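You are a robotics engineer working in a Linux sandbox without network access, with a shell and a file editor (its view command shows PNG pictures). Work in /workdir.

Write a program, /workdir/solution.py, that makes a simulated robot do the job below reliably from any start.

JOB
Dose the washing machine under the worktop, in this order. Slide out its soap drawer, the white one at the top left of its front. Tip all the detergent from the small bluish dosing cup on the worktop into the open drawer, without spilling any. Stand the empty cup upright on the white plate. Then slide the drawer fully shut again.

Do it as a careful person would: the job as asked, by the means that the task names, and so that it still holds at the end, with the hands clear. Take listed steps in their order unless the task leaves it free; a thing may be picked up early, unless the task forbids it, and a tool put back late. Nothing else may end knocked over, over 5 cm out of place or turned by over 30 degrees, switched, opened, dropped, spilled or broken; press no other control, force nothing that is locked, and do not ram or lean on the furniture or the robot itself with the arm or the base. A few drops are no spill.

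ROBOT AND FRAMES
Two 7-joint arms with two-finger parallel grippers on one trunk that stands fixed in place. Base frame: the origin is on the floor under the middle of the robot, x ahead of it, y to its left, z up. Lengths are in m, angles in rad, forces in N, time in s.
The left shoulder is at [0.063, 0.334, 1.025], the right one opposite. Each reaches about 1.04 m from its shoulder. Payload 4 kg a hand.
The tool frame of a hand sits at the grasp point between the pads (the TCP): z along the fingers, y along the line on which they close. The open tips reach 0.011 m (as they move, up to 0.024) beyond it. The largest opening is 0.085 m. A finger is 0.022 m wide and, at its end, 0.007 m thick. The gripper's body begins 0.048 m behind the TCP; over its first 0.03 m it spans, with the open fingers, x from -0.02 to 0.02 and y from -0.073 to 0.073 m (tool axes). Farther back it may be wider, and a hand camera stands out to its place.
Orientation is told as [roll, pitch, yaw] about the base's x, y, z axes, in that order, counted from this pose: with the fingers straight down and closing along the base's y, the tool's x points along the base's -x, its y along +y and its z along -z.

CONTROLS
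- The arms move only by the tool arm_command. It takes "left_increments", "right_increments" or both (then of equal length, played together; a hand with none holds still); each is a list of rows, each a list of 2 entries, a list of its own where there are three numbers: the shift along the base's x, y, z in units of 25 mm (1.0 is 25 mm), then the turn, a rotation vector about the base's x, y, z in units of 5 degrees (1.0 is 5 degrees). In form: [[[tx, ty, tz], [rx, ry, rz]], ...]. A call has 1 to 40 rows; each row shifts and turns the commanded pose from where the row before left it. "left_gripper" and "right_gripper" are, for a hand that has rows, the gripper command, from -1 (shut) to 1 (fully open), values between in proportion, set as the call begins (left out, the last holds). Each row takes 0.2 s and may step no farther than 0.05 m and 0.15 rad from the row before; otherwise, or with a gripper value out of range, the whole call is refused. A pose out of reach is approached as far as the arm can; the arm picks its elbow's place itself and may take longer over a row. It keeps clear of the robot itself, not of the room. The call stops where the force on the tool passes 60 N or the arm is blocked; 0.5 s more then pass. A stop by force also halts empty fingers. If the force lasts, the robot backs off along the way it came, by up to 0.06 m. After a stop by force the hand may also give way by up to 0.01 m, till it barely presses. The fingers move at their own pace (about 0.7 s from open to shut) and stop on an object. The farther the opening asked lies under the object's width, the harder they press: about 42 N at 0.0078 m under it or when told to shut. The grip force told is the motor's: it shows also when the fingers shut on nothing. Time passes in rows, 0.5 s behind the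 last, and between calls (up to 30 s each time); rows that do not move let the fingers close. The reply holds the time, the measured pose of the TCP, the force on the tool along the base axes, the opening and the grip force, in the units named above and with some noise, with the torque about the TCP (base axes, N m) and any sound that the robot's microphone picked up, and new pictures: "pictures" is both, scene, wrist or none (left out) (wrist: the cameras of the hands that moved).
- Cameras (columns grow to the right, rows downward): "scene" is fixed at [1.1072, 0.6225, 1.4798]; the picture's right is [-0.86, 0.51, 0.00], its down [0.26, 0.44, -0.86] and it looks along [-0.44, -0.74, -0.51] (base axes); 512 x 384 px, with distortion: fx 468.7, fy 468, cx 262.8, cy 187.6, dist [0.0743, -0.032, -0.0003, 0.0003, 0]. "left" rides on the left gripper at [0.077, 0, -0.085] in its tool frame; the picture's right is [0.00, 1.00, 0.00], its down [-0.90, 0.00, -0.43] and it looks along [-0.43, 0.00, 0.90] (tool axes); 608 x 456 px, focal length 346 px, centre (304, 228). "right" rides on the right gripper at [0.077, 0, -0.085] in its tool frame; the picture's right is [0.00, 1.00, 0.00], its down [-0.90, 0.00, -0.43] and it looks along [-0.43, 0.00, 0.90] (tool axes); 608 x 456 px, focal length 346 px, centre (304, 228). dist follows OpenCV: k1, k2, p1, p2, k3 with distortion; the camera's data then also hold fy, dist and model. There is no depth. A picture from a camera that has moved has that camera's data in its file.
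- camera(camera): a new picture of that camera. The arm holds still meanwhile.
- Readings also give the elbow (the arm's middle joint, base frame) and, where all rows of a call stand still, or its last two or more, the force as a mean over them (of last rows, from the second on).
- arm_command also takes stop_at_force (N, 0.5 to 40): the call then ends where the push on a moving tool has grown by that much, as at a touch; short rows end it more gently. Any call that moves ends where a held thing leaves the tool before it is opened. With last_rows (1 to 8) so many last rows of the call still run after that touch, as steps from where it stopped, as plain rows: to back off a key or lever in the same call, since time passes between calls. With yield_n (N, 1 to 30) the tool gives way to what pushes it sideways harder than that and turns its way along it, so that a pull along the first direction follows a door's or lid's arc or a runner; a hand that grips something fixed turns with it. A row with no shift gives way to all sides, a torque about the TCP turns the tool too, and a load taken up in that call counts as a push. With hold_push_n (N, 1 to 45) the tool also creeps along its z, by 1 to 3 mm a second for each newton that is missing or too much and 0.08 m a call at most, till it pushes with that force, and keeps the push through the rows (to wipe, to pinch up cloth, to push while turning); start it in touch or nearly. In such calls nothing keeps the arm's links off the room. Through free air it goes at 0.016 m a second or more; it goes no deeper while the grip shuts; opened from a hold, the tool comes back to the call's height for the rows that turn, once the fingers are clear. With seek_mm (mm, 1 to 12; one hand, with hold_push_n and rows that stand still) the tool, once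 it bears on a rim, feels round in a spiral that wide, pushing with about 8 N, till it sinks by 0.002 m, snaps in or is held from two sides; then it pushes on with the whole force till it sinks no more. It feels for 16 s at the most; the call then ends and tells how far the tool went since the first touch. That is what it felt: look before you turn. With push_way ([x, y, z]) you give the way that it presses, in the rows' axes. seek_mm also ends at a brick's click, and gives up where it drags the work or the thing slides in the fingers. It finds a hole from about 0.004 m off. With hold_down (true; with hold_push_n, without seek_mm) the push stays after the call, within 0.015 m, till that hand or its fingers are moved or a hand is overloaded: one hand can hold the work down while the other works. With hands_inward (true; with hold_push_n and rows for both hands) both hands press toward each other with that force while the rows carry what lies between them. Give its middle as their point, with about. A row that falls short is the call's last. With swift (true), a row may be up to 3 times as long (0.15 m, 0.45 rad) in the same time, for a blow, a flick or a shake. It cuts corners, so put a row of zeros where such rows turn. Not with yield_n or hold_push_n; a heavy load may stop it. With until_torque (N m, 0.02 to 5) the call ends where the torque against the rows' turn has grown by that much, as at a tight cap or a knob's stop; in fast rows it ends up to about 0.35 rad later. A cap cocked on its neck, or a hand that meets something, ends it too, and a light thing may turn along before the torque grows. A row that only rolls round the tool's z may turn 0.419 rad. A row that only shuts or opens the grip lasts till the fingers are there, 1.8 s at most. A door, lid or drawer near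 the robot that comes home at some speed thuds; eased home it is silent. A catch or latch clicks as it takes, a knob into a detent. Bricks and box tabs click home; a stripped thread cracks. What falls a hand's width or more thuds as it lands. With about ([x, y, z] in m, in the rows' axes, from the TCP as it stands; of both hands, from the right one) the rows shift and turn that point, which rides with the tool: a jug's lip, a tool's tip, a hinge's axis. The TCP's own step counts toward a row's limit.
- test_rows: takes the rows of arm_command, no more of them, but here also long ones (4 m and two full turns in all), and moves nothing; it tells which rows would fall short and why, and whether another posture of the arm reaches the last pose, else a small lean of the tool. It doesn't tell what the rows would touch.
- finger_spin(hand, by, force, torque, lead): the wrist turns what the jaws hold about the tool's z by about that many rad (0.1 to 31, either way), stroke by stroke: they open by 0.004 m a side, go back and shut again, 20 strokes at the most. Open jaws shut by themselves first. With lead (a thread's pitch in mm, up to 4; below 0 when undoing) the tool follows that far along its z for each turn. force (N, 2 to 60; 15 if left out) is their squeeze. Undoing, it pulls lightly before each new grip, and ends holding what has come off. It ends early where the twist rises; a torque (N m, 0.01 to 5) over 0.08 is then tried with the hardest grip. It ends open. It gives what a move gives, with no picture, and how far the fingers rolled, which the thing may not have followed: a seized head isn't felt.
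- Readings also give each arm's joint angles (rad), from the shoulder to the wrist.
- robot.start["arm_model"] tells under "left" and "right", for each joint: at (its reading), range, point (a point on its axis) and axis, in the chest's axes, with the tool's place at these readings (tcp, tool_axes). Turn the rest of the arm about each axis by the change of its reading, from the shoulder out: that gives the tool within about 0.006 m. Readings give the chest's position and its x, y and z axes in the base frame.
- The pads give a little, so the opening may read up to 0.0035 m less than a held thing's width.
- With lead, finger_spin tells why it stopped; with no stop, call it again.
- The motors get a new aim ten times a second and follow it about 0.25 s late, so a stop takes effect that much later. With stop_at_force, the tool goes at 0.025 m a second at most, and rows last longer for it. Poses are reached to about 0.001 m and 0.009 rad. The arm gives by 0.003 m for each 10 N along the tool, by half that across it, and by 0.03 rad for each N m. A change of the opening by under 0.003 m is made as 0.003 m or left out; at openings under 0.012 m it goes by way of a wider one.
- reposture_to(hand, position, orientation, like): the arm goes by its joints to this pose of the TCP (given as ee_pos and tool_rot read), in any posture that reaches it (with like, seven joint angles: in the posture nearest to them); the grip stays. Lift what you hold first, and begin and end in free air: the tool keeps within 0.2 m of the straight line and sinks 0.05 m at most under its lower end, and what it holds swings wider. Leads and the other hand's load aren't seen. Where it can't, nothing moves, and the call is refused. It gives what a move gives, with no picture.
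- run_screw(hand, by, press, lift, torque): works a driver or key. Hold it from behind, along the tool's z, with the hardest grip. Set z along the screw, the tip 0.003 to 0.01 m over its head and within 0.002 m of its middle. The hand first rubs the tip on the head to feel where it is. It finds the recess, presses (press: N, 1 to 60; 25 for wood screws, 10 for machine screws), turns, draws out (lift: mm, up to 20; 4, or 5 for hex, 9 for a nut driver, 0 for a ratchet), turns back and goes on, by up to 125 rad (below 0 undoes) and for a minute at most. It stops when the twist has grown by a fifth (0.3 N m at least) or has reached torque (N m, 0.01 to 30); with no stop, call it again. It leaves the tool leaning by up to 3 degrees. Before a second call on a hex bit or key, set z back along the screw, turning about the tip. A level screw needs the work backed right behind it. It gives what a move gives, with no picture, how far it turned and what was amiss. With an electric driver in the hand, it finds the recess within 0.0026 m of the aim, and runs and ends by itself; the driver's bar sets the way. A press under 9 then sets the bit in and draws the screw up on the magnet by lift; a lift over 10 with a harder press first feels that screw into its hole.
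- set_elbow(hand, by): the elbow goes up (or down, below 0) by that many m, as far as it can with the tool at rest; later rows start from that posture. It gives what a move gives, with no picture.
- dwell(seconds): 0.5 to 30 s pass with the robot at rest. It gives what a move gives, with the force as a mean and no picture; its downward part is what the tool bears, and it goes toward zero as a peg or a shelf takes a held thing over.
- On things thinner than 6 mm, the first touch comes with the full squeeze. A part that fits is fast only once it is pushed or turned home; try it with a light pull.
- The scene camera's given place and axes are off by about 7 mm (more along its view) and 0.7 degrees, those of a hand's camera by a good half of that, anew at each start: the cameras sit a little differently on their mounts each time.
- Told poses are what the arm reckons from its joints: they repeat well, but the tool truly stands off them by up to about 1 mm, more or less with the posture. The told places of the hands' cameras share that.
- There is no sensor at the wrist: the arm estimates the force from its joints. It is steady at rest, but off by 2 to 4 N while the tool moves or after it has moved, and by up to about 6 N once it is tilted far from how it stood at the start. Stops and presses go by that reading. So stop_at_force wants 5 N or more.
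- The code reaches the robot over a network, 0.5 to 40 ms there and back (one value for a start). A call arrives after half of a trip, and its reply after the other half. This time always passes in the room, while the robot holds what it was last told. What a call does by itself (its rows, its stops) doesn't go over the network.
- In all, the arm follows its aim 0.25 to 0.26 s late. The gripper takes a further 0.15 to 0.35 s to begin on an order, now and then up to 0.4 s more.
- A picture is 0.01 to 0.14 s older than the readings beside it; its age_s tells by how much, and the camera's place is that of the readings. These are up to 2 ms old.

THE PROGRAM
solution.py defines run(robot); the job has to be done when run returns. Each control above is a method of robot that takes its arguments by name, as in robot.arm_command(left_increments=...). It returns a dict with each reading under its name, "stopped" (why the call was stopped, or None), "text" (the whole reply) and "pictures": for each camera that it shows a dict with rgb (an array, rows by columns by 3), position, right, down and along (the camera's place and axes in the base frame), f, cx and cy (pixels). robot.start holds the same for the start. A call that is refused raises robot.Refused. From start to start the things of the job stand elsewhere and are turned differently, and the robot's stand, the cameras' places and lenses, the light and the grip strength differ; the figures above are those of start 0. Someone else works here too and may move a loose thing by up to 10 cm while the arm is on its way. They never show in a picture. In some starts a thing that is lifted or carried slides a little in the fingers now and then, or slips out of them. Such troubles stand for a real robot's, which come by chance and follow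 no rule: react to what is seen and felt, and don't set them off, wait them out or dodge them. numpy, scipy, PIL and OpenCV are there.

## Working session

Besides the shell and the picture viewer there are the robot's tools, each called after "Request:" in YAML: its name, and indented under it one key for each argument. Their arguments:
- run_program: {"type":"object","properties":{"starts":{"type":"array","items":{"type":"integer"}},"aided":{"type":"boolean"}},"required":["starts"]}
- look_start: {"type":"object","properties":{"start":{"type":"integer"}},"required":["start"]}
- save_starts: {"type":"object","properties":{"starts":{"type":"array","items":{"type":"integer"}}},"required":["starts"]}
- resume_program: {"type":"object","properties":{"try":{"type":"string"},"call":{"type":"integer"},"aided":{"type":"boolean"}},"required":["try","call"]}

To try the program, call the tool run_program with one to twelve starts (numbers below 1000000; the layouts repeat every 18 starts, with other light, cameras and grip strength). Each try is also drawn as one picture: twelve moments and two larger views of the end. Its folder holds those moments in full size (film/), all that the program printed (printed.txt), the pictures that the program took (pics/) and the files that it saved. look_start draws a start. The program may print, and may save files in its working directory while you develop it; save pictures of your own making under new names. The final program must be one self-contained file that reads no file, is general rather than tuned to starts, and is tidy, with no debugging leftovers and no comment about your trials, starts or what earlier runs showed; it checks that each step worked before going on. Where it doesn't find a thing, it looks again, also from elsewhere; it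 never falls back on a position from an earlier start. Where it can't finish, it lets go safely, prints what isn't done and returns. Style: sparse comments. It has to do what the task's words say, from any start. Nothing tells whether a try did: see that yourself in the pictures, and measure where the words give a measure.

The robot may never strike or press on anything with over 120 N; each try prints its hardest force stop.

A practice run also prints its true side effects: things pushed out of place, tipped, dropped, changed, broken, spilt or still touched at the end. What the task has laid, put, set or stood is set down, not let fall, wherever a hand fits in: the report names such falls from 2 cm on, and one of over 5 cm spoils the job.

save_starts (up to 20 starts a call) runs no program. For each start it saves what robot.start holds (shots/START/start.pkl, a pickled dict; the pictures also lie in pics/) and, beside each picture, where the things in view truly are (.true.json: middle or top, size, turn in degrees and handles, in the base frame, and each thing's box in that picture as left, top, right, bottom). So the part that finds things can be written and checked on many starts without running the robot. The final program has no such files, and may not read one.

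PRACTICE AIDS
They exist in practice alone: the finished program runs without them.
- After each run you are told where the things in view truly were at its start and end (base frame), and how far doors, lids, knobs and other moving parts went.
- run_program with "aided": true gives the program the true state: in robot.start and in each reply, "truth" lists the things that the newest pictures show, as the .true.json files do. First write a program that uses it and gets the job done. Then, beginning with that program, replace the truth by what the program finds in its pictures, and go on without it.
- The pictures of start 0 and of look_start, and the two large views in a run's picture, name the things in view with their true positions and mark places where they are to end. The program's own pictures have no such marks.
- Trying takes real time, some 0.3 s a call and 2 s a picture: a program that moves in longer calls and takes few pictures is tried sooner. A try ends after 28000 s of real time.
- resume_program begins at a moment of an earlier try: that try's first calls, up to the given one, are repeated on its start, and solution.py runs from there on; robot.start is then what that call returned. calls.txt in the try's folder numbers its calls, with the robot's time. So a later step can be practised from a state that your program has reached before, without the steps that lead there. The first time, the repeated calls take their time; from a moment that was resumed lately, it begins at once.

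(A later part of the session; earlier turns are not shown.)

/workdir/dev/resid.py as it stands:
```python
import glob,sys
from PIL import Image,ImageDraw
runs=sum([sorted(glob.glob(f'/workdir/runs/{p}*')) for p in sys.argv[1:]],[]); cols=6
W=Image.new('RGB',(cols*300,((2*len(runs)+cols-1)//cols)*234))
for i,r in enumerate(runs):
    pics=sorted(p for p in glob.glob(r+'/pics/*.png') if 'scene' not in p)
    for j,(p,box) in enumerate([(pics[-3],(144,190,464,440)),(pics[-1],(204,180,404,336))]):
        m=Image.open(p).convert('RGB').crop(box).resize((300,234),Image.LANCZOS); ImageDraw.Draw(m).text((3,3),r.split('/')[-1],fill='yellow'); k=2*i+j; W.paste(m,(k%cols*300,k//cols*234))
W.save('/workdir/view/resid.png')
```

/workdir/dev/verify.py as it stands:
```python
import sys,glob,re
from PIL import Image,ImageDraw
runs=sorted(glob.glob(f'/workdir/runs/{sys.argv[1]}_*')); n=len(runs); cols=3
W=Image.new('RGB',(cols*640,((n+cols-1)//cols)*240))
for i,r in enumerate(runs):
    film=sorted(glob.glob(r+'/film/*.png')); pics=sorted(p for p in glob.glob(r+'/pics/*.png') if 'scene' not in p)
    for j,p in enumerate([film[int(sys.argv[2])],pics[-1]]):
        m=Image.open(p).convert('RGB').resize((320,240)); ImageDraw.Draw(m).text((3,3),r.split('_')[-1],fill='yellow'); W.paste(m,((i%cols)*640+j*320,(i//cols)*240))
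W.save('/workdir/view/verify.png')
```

Request:
run_program:
  starts: [964449,176248,888743,789780,835843,114890,388707,621898,488285]

```text
start 964449: the program ran to its end; ended at 182 s after 76 calls; force stops 0; side effects: none; picture: runs/023_start964449/film.png
truly, at the start (base frame, m): washing machine soap drawer middle [0.546, -0.329, 0.77], slid to 0.0 (shut 0.0, open 0.2); detergent dosing cup middle [0.651, -0.481, 0.93], turned 112.0 degrees; white side plate middle [0.95, -0.101, 0.91], turned -8.0 degrees; washing machine program dial middle [0.356, -0.391, 0.776], turned to -0.0 degrees (shut 0.0, open 315.0)
truly, at the end (base frame, m): washing machine soap drawer middle [0.546, -0.329, 0.77], slid to -0.0 (shut 0.0, open 0.2); detergent dosing cup middle [0.947, -0.097, 0.935], turned 133.0 degrees; white side plate middle [0.95, -0.101, 0.91], turned -8.0 degrees; washing machine program dial middle [0.356, -0.391, 0.776], turned to -0.0 degrees (shut 0.0, open 315.0); dishwasher start key middle [0.423, 0.066, 0.75], slid to -0.0 (shut 0.0, open 0.003); dishwasher programme key middle [0.472, 0.115, 0.75], slid to -0.0 (shut 0.0, open 0.003); right moth orchid middle [1.097, -0.311, 1.165], turned -135.0 degrees; left moth orchid middle [1.215, -0.156, 1.155], turned -135.0 degrees; plant saucer middle [1.142, -0.314, 0.908], turned -135.0 degrees; plant saucer middle [1.22, -0.201, 0.908], turned -135.0 degrees; washing machine door middle [0.356, -0.401, 0.442], turned to 0.0 degrees (shut 0.0, open 130.0)
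truly, parts that move: washing machine soap drawer slides from 0 (shut) to 200 (open) mm: 0 at the start, 0 to 177.4 on the way, -0 at the end; washing machine program dial turns from 0 (shut) to 315 (open) degrees: -0 at the start, -0 to -0 on the way, -0 at the end; dishwasher start key slides from 0 (shut) to 3 (open) mm: -0 at the start, -0 to -0 on the way, -0 at the end; dishwasher programme key slides from 0 (shut) to 3 (open) mm: -0 at the start, -0 to -0 on the way, -0 at the end; washing machine power button slides from 0 (shut) to 2 (open) mm: -0 at the start, -0 to -0 on the way, -0 at the end; washing machine door turns from 0 (shut) to 130 (open) degrees: 0 at the start, 0 to 0 on the way, 0 at the end; dishwasher upper rack slides from 0 (shut) to 380 (open) mm: 0 at the start, 0 to 0 on the way, 0 at the end
Done.

start 176248: the program ran to its end; ended at 178 s after 78 calls; force stops 0; side effects: none; picture: runs/023_start176248/film.png
truly, at the start (base frame, m): washing machine soap drawer middle [0.723, -0.153, 0.77], slid to 0.0 (shut 0.0, open 0.2); detergent dosing cup middle [0.727, -0.124, 0.93], turned -50.0 degrees; white side plate middle [1.012, -0.01, 0.91], turned -102.0 degrees; washing machine program dial middle [0.532, -0.214, 0.776], turned to -0.0 degrees (shut 0.0, open 315.0); washing machine power button middle [0.43, -0.327, 0.76], slid to -0.0 (shut 0.0, open 0.002); washing machine start button middle [0.356, -0.402, 0.76], slid to -0.0 (shut 0.0, open 0.002)
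truly, at the end (base frame, m): washing machine soap drawer middle [0.723, -0.153, 0.77], slid to -0.0 (shut 0.0, open 0.2); detergent dosing cup middle [1.009, -0.006, 0.935], turned -42.0 degrees; white side plate middle [1.012, -0.01, 0.91], turned -102.0 degrees; washing machine program dial middle [0.532, -0.214, 0.776], turned to -0.0 degrees (shut 0.0, open 315.0); dishwasher start key middle [0.6, 0.243, 0.75], slid to -0.0 (shut 0.0, open 0.003); dishwasher programme key middle [0.649, 0.292, 0.75], slid to -0.0 (shut 0.0, open 0.003); washing machine door middle [0.533, -0.224, 0.442], turned to 0.0 degrees (shut 0.0, open 130.0)
truly, parts that move: washing machine soap drawer slides from 0 (shut) to 200 (open) mm: 0 at the start, 0 to 180.5 on the way, -0 at the end; washing machine program dial turns from 0 (shut) to 315 (open) degrees: -0 at the start, -0 to -0 on the way, -0 at the end; washing machine power button slides from 0 (shut) to 2 (open) mm: -0 at the start, -0 to -0 on the way, -0 at the end; washing machine start button slides from 0 (shut) to 2 (open) mm: -0 at the start, -0 to -0 on the way, -0 at the end; dishwasher start key slides from 0 (shut) to 3 (open) mm: -0 at the start, -0 to -0 on the way, -0 at the end; dishwasher programme key slides from 0 (shut) to 3 (open) mm: -0 at the start, -0 to -0 on the way, -0 at the end; washing machine door turns from 0 (shut) to 130 (open) degrees: 0 at the start, 0 to 0 on the way, 0 at the end; dishwasher upper rack slides from 0 (shut) to 380 (open) mm: 0 at the start, 0 to 0 on the way, 0 at the end
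Done.

start 888743: the program ran to its end; ended at 195 s after 77 calls; force stops 0; side effects: none; picture: runs/023_start888743/film.png
truly, at the start (base frame, m): washing machine soap drawer middle [0.758, -0.117, 0.77], slid to 0.0 (shut 0.0, open 0.2); detergent dosing cup middle [0.609, -0.242, 0.93], turned 33.0 degrees; white side plate middle [0.913, -0.208, 0.91], turned -4.0 degrees; washing machine power button middle [0.466, -0.292, 0.76], slid to -0.0 (shut 0.0, open 0.002); washing machine program dial middle [0.568, -0.178, 0.776], turned to -0.0 degrees (shut 0.0, open 315.0); washing machine start button middle [0.391, -0.366, 0.76], slid to -0.0 (shut 0.0, open 0.002)
truly, at the end (base frame, m): washing machine soap drawer middle [0.758, -0.117, 0.77], slid to -0.0 (shut 0.0, open 0.2); detergent dosing cup middle [0.91, -0.198, 0.935], turned 43.0 degrees; white side plate middle [0.913, -0.208, 0.91], turned -4.0 degrees; washing machine program dial middle [0.568, -0.178, 0.776], turned to -0.0 degrees (shut 0.0, open 315.0); washing machine door middle [0.568, -0.189, 0.442], turned to 0.0 degrees (shut 0.0, open 130.0)
truly, parts that move: washing machine soap drawer slides from 0 (shut) to 200 (open) mm: 0 at the start, 0 to 180.2 on the way, -0 at the end; washing machine power button slides from 0 (shut) to 2 (open) mm: -0 at the start, -0 to -0 on the way, -0 at the end; washing machine program dial turns from 0 (shut) to 315 (open) degrees: -0 at the start, -0 to -0 on the way, -0 at the end; washing machine start button slides from 0 (shut) to 2 (open) mm: -0 at the start, -0 to -0 on the way, -0 at the end; washing machine door turns from 0 (shut) to 130 (open) degrees: 0 at the start, 0 to 0 on the way, 0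 at the end; dishwasher start key slides from 0 (shut) to 3 (open) mm: -0 at the start, -0 to -0 on the way, -0 at the end
Done.

start 789780: the program ran to its end; ended at 173 s after 71 calls; force stops 0; side effects: none; picture: runs/023_start789780/film.png
truly, at the start (base frame, m): washing machine soap drawer middle [0.669, 0.403, 0.77], slid to 0.0 (shut 0.0, open 0.2); detergent dosing cup middle [0.737, 0.272, 0.93], turned -79.0 degrees; white side plate middle [0.684, 0.79, 0.91], turned -150.0 degrees; oven mode dial middle [0.569, -0.221, 1.395], turned to 0.0 degrees (shut 0.0, open 270.0); washing machine start button middle [0.586, -0.033, 0.76], slid to -0.0 (shut 0.0, open 0.002); washing machine power button middle [0.586, 0.072, 0.76], slid to -0.0 (shut 0.0, open 0.002); dishwasher start key middle [0.303, 0.595, 0.75], slid to -0.0 (shut 0.0, open 0.003); washing machine program dial middle [0.578, 0.225, 0.776], turned to -0.0 degrees (shut 0.0, open 315.0)
truly, at the end (base frame, m): washing machine soap drawer middle [0.669, 0.403, 0.77], slid to -0.0 (shut 0.0, open 0.2); detergent dosing cup middle [0.673, 0.793, 0.935], turned -20.0 degrees; white side plate middle [0.684, 0.79, 0.91], turned -150.0 degrees; dishwasher start key middle [0.303, 0.595, 0.75], slid to -0.0 (shut 0.0, open 0.003); dishwasher programme key middle [0.303, 0.665, 0.75], slid to -0.0 (shut 0.0, open 0.003); washing machine door middle [0.585, 0.218, 0.442], turned to 0.0 degrees (shut 0.0, open 130.0)
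truly, parts that move: washing machine soap drawer slides from 0 (shut) to 200 (open) mm: 0 at the start, 0 to 180.6 on the way, -0 at the end; oven mode dial turns from 0 (shut) to 270 (open) degrees: 0 at the start, 0 to 0 on the way, 0 at the end; washing machine start button slides from 0 (shut) to 2 (open) mm: -0 at the start, -0 to -0 on the way, -0 at the end; washing machine power button slides from 0 (shut) to 2 (open) mm: -0 at the start, -0 to -0 on the way, -0 at the end; dishwasher start key slides from 0 (shut) to 3 (open) mm: -0 at the start, -0 to -0 on the way, -0 at the end; washing machine program dial turns from 0 (shut) to 315 (open) degrees: -0 at the start, -0 to -0 on the way, -0 at the end; dishwasher programme key slides from 0 (shut) to 3 (open) mm: -0 at the start, -0 to -0 on the way, -0 at the end; washing machine door turns from 0 (shut) to 130 (open) degrees: 0 at the start, 0 to 0 on the way, 0 at the end
Done.

start 835843: the program ran to its end; ended at 163 s after 70 calls; force stops 0; side effects: none; picture: runs/023_start835843/film.png
truly, at the start (base frame, m): washing machine soap drawer middle [0.895, -0.091, 0.77], slid to 0.0 (shut 0.0, open 0.2); detergent dosing cup middle [0.938, 0.01, 0.93], turned -37.0 degrees; white side plate middle [0.733, 0.199, 0.91], turned 55.0 degrees
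truly, at the end (base frame, m): washing machine soap drawer middle [0.895, -0.091, 0.77], slid to -0.0 (shut 0.0, open 0.2); detergent dosing cup middle [0.733, 0.195, 0.935], turned -30.0 degrees; white side plate middle [0.733, 0.199, 0.91], turned 55.0 degrees; washing machine program dial middle [0.956, -0.281, 0.776], turned to -0.0 degrees (shut 0.0, open 315.0); dishwasher start key middle [0.5, -0.213, 0.75], slid to -0.0 (shut 0.0, open 0.003); dishwasher programme key middle [0.451, -0.164, 0.75], slid to -0.0 (shut 0.0, open 0.003); washing machine door middle [0.967, -0.281, 0.442], turned to 0.0 degrees (shut 0.0, open 130.0)
truly, parts that move: washing machine soap drawer slides from 0 (shut) to 200 (open) mm: 0 at the start, 0 to 180.4 on the way, -0 at the end; dishwasher programme key slides from 0 (shut) to 3 (open) mm: -0 at the start, -0 to -0 on the way, -0 at the end; dishwasher start key slides from 0 (shut) to 3 (open) mm: -0 at the start, -0 to -0 on the way, -0 at the end; washing machine program dial turns from 0 (shut) to 315 (open) degrees: -0 at the start, -0 to -0 on the way, -0 at the end; washing machine power button slides from 0 (shut) to 2 (open) mm: -0 at the start, -0 to -0 on the way, -0 at the end; washing machine door turns from 0 (shut) to 130 (open) degrees: 0 at the start, 0 to 0 on the way, 0 at the end; dishwasher upper rack slides from 0 (shut) to 380 (open) mm: 0 at the start, 0 to 0 on the way, 0 at the end
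Done.

start 114890: the program ran to its end; ended at 178 s after 79 calls; force stops 0; side effects: none; picture: runs/023_start114890/film.png
truly, at the start (base frame, m): washing machine soap drawer middle [0.758, -0.117, 0.77], slid to 0.0 (shut 0.0, open 0.2); detergent dosing cup middle [0.776, -0.254, 0.93], turned -2.0 degrees; white side plate middle [0.911, -0.094, 0.91], turned 6.0 degrees; washing machine power button middle [0.466, -0.292, 0.76], slid to -0.0 (shut 0.0, open 0.002); washing machine program dial middle [0.568, -0.178, 0.776], turned to -0.0 degrees (shut 0.0, open 315.0); washing machine start button middle [0.391, -0.366, 0.76], slid to -0.0 (shut 0.0, open 0.002)
truly, at the end (base frame, m): washing machine soap drawer middle [0.758, -0.117, 0.77], slid to -0.0 (shut 0.0, open 0.2); detergent dosing cup middle [0.91, -0.092, 0.935], turned -3.0 degrees; white side plate middle [0.911, -0.094, 0.91], turned 6.0 degrees; washing machine program dial middle [0.568, -0.178, 0.776], turned to -0.0 degrees (shut 0.0, open 315.0); washing machine door middle [0.568, -0.189, 0.442], turned to 0.0 degrees (shut 0.0, open 130.0)
truly, parts that move: washing machine soap drawer slides from 0 (shut) to 200 (open) mm: 0 at the start, 0 to 181.1 on the way, -0 at the end; washing machine power button slides from 0 (shut) to 2 (open) mm: -0 at the start, -0 to -0 on the way, -0 at the end; washing machine program dial turns from 0 (shut) to 315 (open) degrees: -0 at the start, -0 to -0 on the way, -0 at the end; washing machine start button slides from 0 (shut) to 2 (open) mm: -0 at the start, -0 to -0 on the way, -0 at the end; dishwasher start key slides from 0 (shut) to 3 (open) mm: -0 at the start, -0 to -0 on the way, -0 at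 the end; washing machine door turns from 0 (shut) to 130 (open) degrees: 0 at the start, 0 to 0 on the way, 0 at the end
Done.

start 388707: the program ran to its end; ended at 180 s after 77 calls; force stops 0; side effects: none; picture: runs/023_start388707/film.png
truly, at the start (base frame, m): washing machine soap drawer middle [0.669, 0.403, 0.77], slid to 0.0 (shut 0.0, open 0.2); detergent dosing cup middle [0.811, 0.309, 0.93], turned 170.0 degrees; white side plate middle [0.732, 0.57, 0.91], turned 137.0 degrees; washing machine power button middle [0.586, 0.072, 0.76], slid to -0.0 (shut 0.0, open 0.002); washing machine start button middle [0.586, -0.033, 0.76], slid to -0.0 (shut 0.0, open 0.002); washing machine program dial middle [0.578, 0.225, 0.776], turned to -0.0 degrees (shut 0.0, open 315.0)
truly, at the end (base frame, m): washing machine soap drawer middle [0.669, 0.403, 0.77], slid to -0.0 (shut 0.0, open 0.2); detergent dosing cup middle [0.728, 0.57, 0.935], turned -145.0 degrees; white side plate middle [0.732, 0.57, 0.91], turned 137.0 degrees; washing machine door middle [0.585, 0.218, 0.442], turned to 0.0 degrees (shut 0.0, open 130.0)
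truly, parts that move: washing machine soap drawer slides from 0 (shut) to 200 (open) mm: 0 at the start, 0 to 178.7 on the way, -0 at the end; washing machine power button slides from 0 (shut) to 2 (open) mm: -0 at the start, -0 to -0 on the way, -0 at the end; washing machine start button slides from 0 (shut) to 2 (open) mm: -0 at the start, -0 to -0 on the way, -0 at the end; washing machine program dial turns from 0 (shut) to 315 (open) degrees: -0 at the start, -0 to -0 on the way, -0 at the end; dishwasher start key slides from 0 (shut) to 3 (open) mm: -0 at the start, -0 to -0 on the way, -0 at the end; dishwasher programme key slides from 0 (shut) to 3 (open) mm: -0 at the start, -0 to -0 on the way, -0 at the end; washing machine door turns from 0 (shut) to 130 (open) degrees: 0 at the start, 0 to 0 on the way, 0 at the end; oven door turns from 0 (shut) to 88 (open) degrees: -0 at the start, -0 to -0 on the way, -0 at the end
Done.

start 621898: the program ran to its end; ended at 177 s after 72 calls; force stops 0; side effects: none; picture: runs/023_start621898/film.png
truly, at the start (base frame, m): washing machine soap drawer middle [0.453, -0.619, 0.77], slid to 0.0 (shut 0.0, open 0.2); detergent dosing cup middle [0.154, -0.597, 0.93], turned 133.0 degrees; white side plate middle [0.397, -0.613, 0.91], turned -141.0 degrees; washing machine program dial middle [0.275, -0.528, 0.776], turned to -0.0 degrees (shut 0.0, open 315.0)
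truly, at the end (base frame, m): washing machine soap drawer middle [0.453, -0.619, 0.77], slid to -0.0 (shut 0.0, open 0.2); detergent dosing cup middle [0.388, -0.612, 0.935], turned 177.0 degrees; white side plate middle [0.397, -0.613, 0.91], turned -141.0 degrees; washing machine program dial middle [0.275, -0.528, 0.776], turned to -0.0 degrees (shut 0.0, open 315.0); dishwasher start key middle [0.645, -0.253, 0.75], slid to -0.0 (shut 0.0, open 0.003); washing machine door middle [0.268, -0.535, 0.442], turned to 0.0 degrees (shut 0.0, open 130.0)
truly, parts that move: washing machine soap drawer slides from 0 (shut) to 200 (open) mm: 0 at the start, 0 to 178.1 on the way, -0 at the end; washing machine program dial turns from 0 (shut) to 315 (open) degrees: -0 at the start, -0 to -0 on the way, -0 at the end; dishwasher start key slides from 0 (shut) to 3 (open) mm: -0 at the start, -0 to -0 on the way, -0 at the end; dishwasher programme key slides from 0 (shut) to 3 (open) mm: -0 at the start, -0 to -0 on the way, -0 at the end; washing machine power button slides from 0 (shut) to 2 (open) mm: -0 at the start, -0 to -0 on the way, -0 at the end; washing machine door turns from 0 (shut) to 130 (open) degrees: 0 at the start, 0 to 0 on the way, 0 at the end
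Done.

start 488285: the program ran to its end; ended at 169 s after 72 calls; force stops 0; side effects: none; picture: runs/023_start488285/film.png
truly, at the start (base frame, m): washing machine soap drawer middle [0.895, -0.091, 0.77], slid to 0.0 (shut 0.0, open 0.2); detergent dosing cup middle [0.808, 0.059, 0.93], turned -17.0 degrees; white side plate middle [0.644, 0.32, 0.91], turned -156.0 degrees
truly, at the end (base frame, m): washing machine soap drawer middle [0.895, -0.091, 0.77], slid to -0.0 (shut 0.0, open 0.2); detergent dosing cup middle [0.647, 0.321, 0.935], turned -10.0 degrees; white side plate middle [0.644, 0.32, 0.91], turned -156.0 degrees; dishwasher start key middle [0.5, -0.213, 0.75], slid to -0.0 (shut 0.0, open 0.003); dishwasher programme key middle [0.451, -0.164, 0.75], slid to -0.0 (shut 0.0, open 0.003); washing machine door middle [0.967, -0.281, 0.442], turned to 0.0 degrees (shut 0.0, open 130.0)
truly, parts that move: washing machine soap drawer slides from 0 (shut) to 200 (open) mm: 0 at the start, 0 to 179.5 on the way, -0 at the end; dishwasher programme key slides from 0 (shut) to 3 (open) mm: -0 at the start, -0 to -0 on the way, -0 at the end; dishwasher start key slides from 0 (shut) to 3 (open) mm: -0 at the start, -0 to -0 on the way, -0 at the end; washing machine program dial turns from 0 (shut) to 315 (open) degrees: -0 at the start, -0 to -0 on the way, -0 at the end; washing machine power button slides from 0 (shut) to 2 (open) mm: -0 at the start, -0 to -0 on the way, -0 at the end; washing machine door turns from 0 (shut) to 130 (open) degrees: 0 at the start, 0 to 0 on the way, 0 at the end; dishwasher upper rack slides from 0 (shut) to 380 (open) mm: 0 at the start, 0 to 0 on the way, 0 at the end
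Done.
```

```bash
cd /workdir && python dev/verify.py 023 9; python dev/resid.py 023; for d in runs/023_*; do echo $d $(cat $d/printed.txt | tr '\n' '|'); done; python -c "
from PIL import Image
for f in ('view/verify.png','view/resid.png'): print(Image.open(f).size)"
```

```text
runs/023_start114890 Done.|
runs/023_start176248 Done.|
runs/023_start388707 Done.|
runs/023_start488285 Done.|
runs/023_start621898 Done.|
runs/023_start789780 Done.|
runs/023_start835843 Done.|
runs/023_start888743 Done.|
runs/023_start964449 Done.|
(1920, 720)
(1800, 702)
```

View /workdir/view/verify.png

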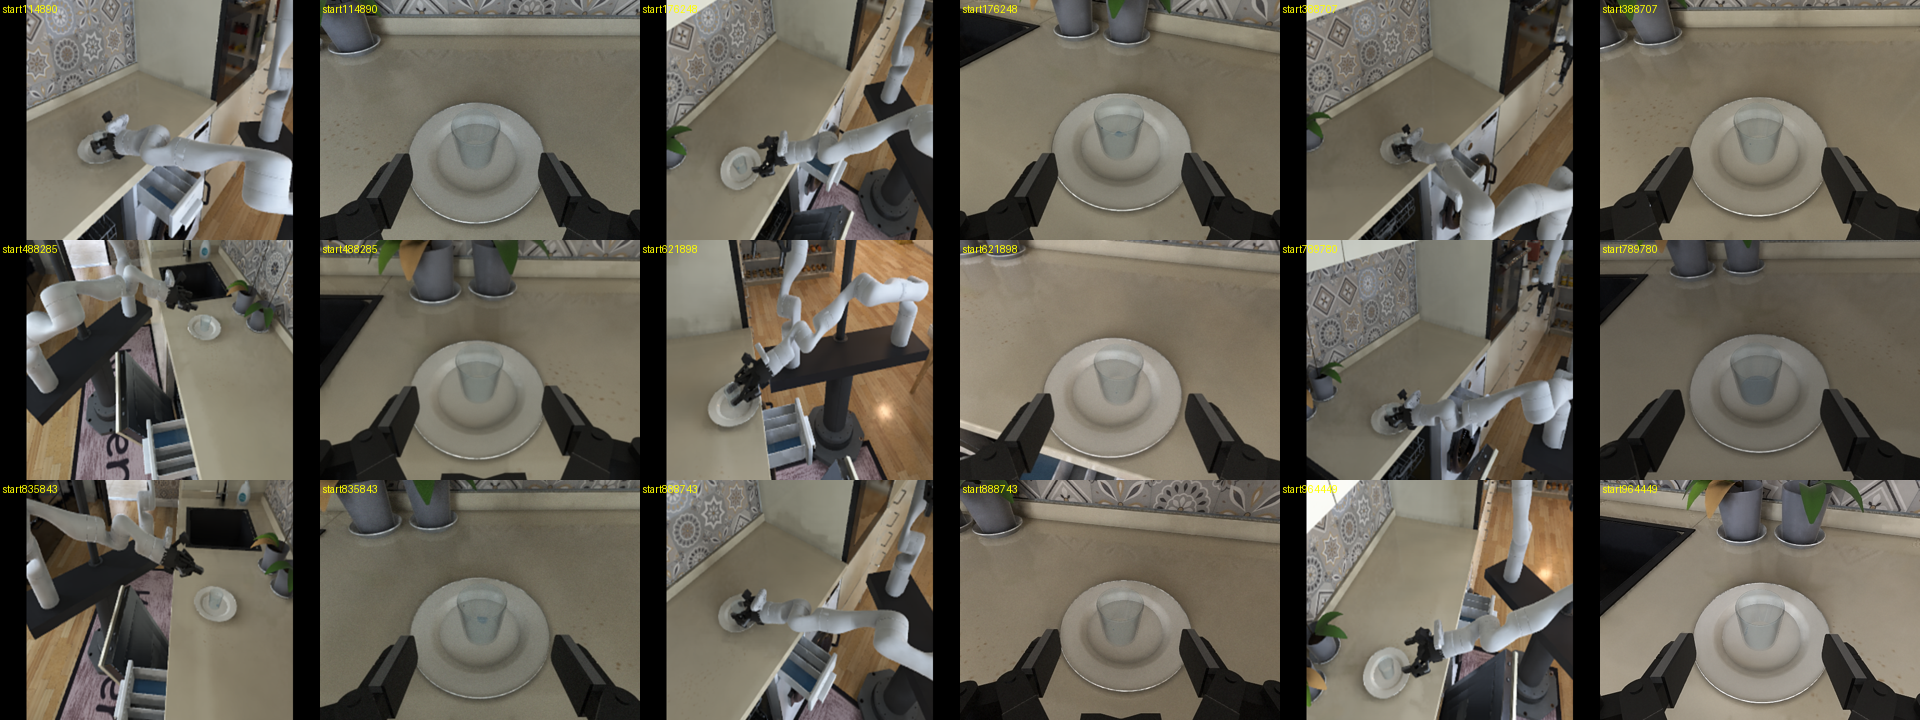

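View /workdir/view/resid.png

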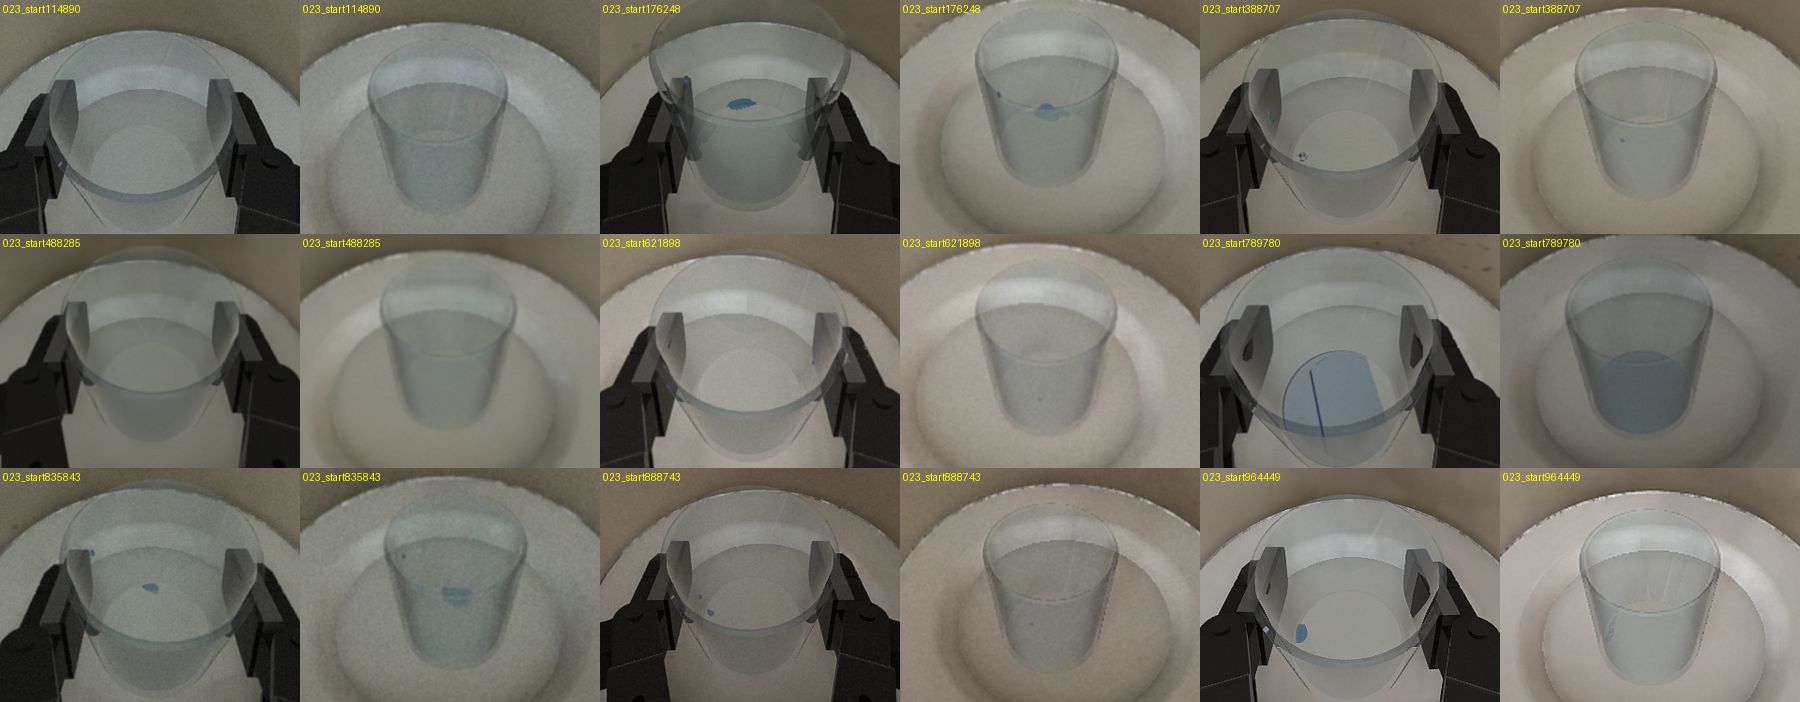

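View /workdir/runs/023_start789780/film.png

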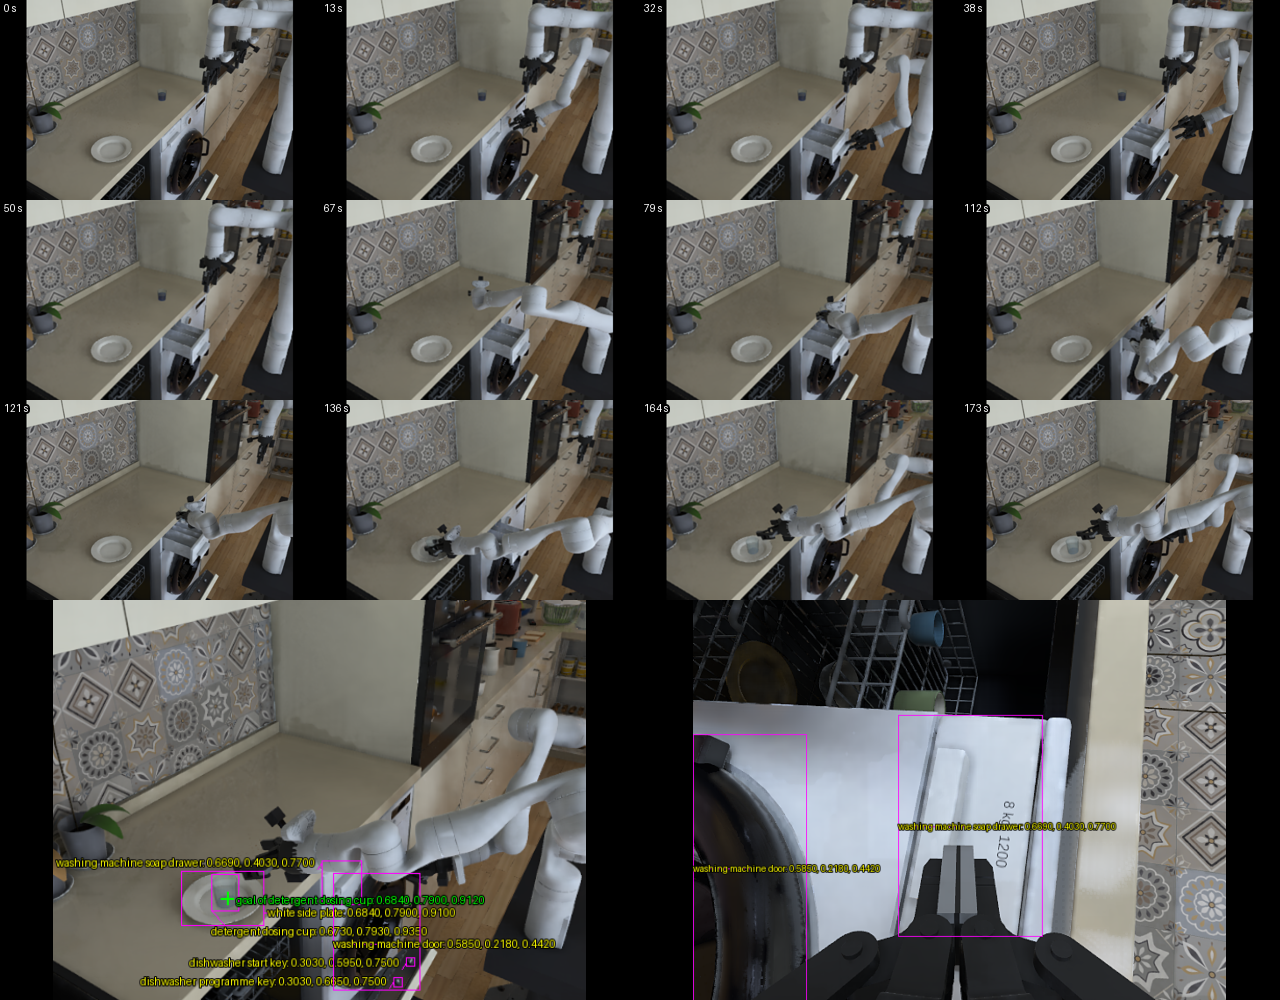

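```bash
cd /workdir && md5sum solution.py runs/023_start964449/solution.py runs/021_start147618/solution.py && python -m py_compile solution.py && grep -nE "open\(|truth|pickle|\.save\(|imwrite|imread|np\.load|TODO|debug|trial|earlier run" solution.py; echo ---; grep -n "print(" solution.py; echo ---; grep -n "#" solution.py; echo ---; head -30 solution.py
```

```text
070fdc7986eaacb6f6b581fc56c782be  solution.py
070fdc7986eaacb6f6b581fc56c782be  runs/023_start964449/solution.py
070fdc7986eaacb6f6b581fc56c782be  runs/021_start147618/solution.py
---
1297:                print(f'Trying again: {trouble}.')
1310:        print('Done.')
1317:        print(f'Stopped: {trouble}. Not done: {", ".join(name for name, _ in steps)}.')
---
14:TOP, UNDER = 0.90, 0.86         # worktop
15:FACE = 0.024                    # x of the shut drawer's face
18:BAY_Y, BAY_FRONT = 0.04, 0.046  # main wash compartment
21:PORTHOLE = -0.187, 0.442, 0.235  # y, z, radius
24:PULLS = 0.18, 0.155, 0.13         # drawer travel, shorter only where the arm has no room
25:WIDE, CUP_SQUEEZE = 0.085, 0.041  # finger openings
30:RESTS = [(0, 1.6, 1.5), (-0.25, 1.6, 1.75), (-0.4, 1.9, 1.0), (-0.6, 1.6, 1.6)]  # lean, elbow, wrist
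34:# Edges of the kitchen: their ends, and how a picture changes toward their left.
36:    ((0.006, -0.48, TOP), (0.006, 0.65, TOP), 'any'),              # worktop
38:    ((0.028, 0.108, 0.82), (0.028, 0.108, 0.5), 'lighter'),        # machine's side
41:    ((FACE, -0.31, 0.785), (FACE, -0.31, 0.805), 'lighter'),       # display
45:# Boxes as x0, x1, y0, y1, z0, z1.
47:    [-0.002, 0.7, -3, 3, 0.858, TOP],        # worktop
48:    [0.021, 0.7, -3, 3, 0, TOP],             # fronts
49:    [-0.005, 0.1, -0.5, -0.14, 0.72, 0.82],  # dial and keys
50:    [-0.055, 0.1, -0.34, -0.05, 0, 0.67],    # porthole
52:    [-0.13, 0.1, -0.48, -0.36, 0, 0.58],     # its handle
53:    [-0.305, 0.1, 0.113, 0.72, 0, 0.775],    # dishwasher door
54:    [0.0, 0.7, -3, -0.49, 0, 2.5],           # oven tower
55:    [-0.05, 0.7, -3, -0.53, 0, 2.5],         # its handles
56:    [-0.05, 0.7, 1.13, 3, 0, 2.5],           # tall cupboard
57:    [0.22, 0.7, -3, 3, 1.44, 2.5],           # wall cabinets
58:    [0.40, 0.7, 0.22, 1.2, 0, 1.5],          # plants and tap
59:    [0.57, 0.7, -3, 3, 0, 2.5],              # wall
60:    [-3, 3, -3, 3, 1.8, 2.5],                # unseen: overhead
61:    [-3, -1.25, -3, 3, 0, 2.5],              # unseen: far side of the room
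65:# Balls (x, y, z, radius) that cover a hand behind its fingers, in the tool frame.
673:        self.busy = None    # the hand that last moved near something
674:        self.held = None    # (hand, the cup's pose in the tool frame)
675:        self.cup = self.plate = None    # the foot of each
1001:        self.level = None   # height of the detergent in the cup
1002:        self.bites = []     # handle grasps already tried
---
"""Dose the washing machine: open the soap drawer, pour, stand the cup on the plate, shut the drawer.

Kitchen frame: origin on the floor under the shut drawer's handle, x into the machine, y to its
left, z up. Only the shapes of things are given here; their places come from the pictures.
"""
import contextlib
import itertools

import cv2
import numpy as np
from scipy.optimize import least_squares
from scipy.spatial.transform import Rotation

TOP, UNDER = 0.90, 0.86         # worktop
FACE = 0.024                    # x of the shut drawer's face
HANDLE_Z, HANDLE_THICK = 0.7535, 0.023
DRAWER_TOP = 0.822
BAY_Y, BAY_FRONT = 0.04, 0.046  # main wash compartment
CUP_FOOT, CUP_RIM, CUP_H = 0.0245, 0.028, 0.06
PLATE_R, PLATE_RIM, PLATE_WELL = 0.09, 0.92, 0.905
PORTHOLE = -0.187, 0.442, 0.235  # y, z, radius

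DEG = np.pi / 180
PULLS = 0.18, 0.155, 0.13         # drawer travel, shorter only where the arm has no room
WIDE, CUP_SQUEEZE = 0.085, 0.041  # finger openings
GRASP_H, CARRY_Z = 0.034, TOP + 0.045
POUR_LEAD, FULL_TILT = 0.012, 120 * DEG
HEADINGS = np.arange(-120, 121, 15) * DEG
JOINT_WEIGHT = np.array([1, 1, 0.6, 0.7, 0.4, 0.5, 0.15])
RESTS = [(0, 1.6, 1.5), (-0.25, 1.6, 1.75), (-0.4, 1.9, 1.0), (-0.6, 1.6, 1.6)]  # lean, elbow, wrist
```

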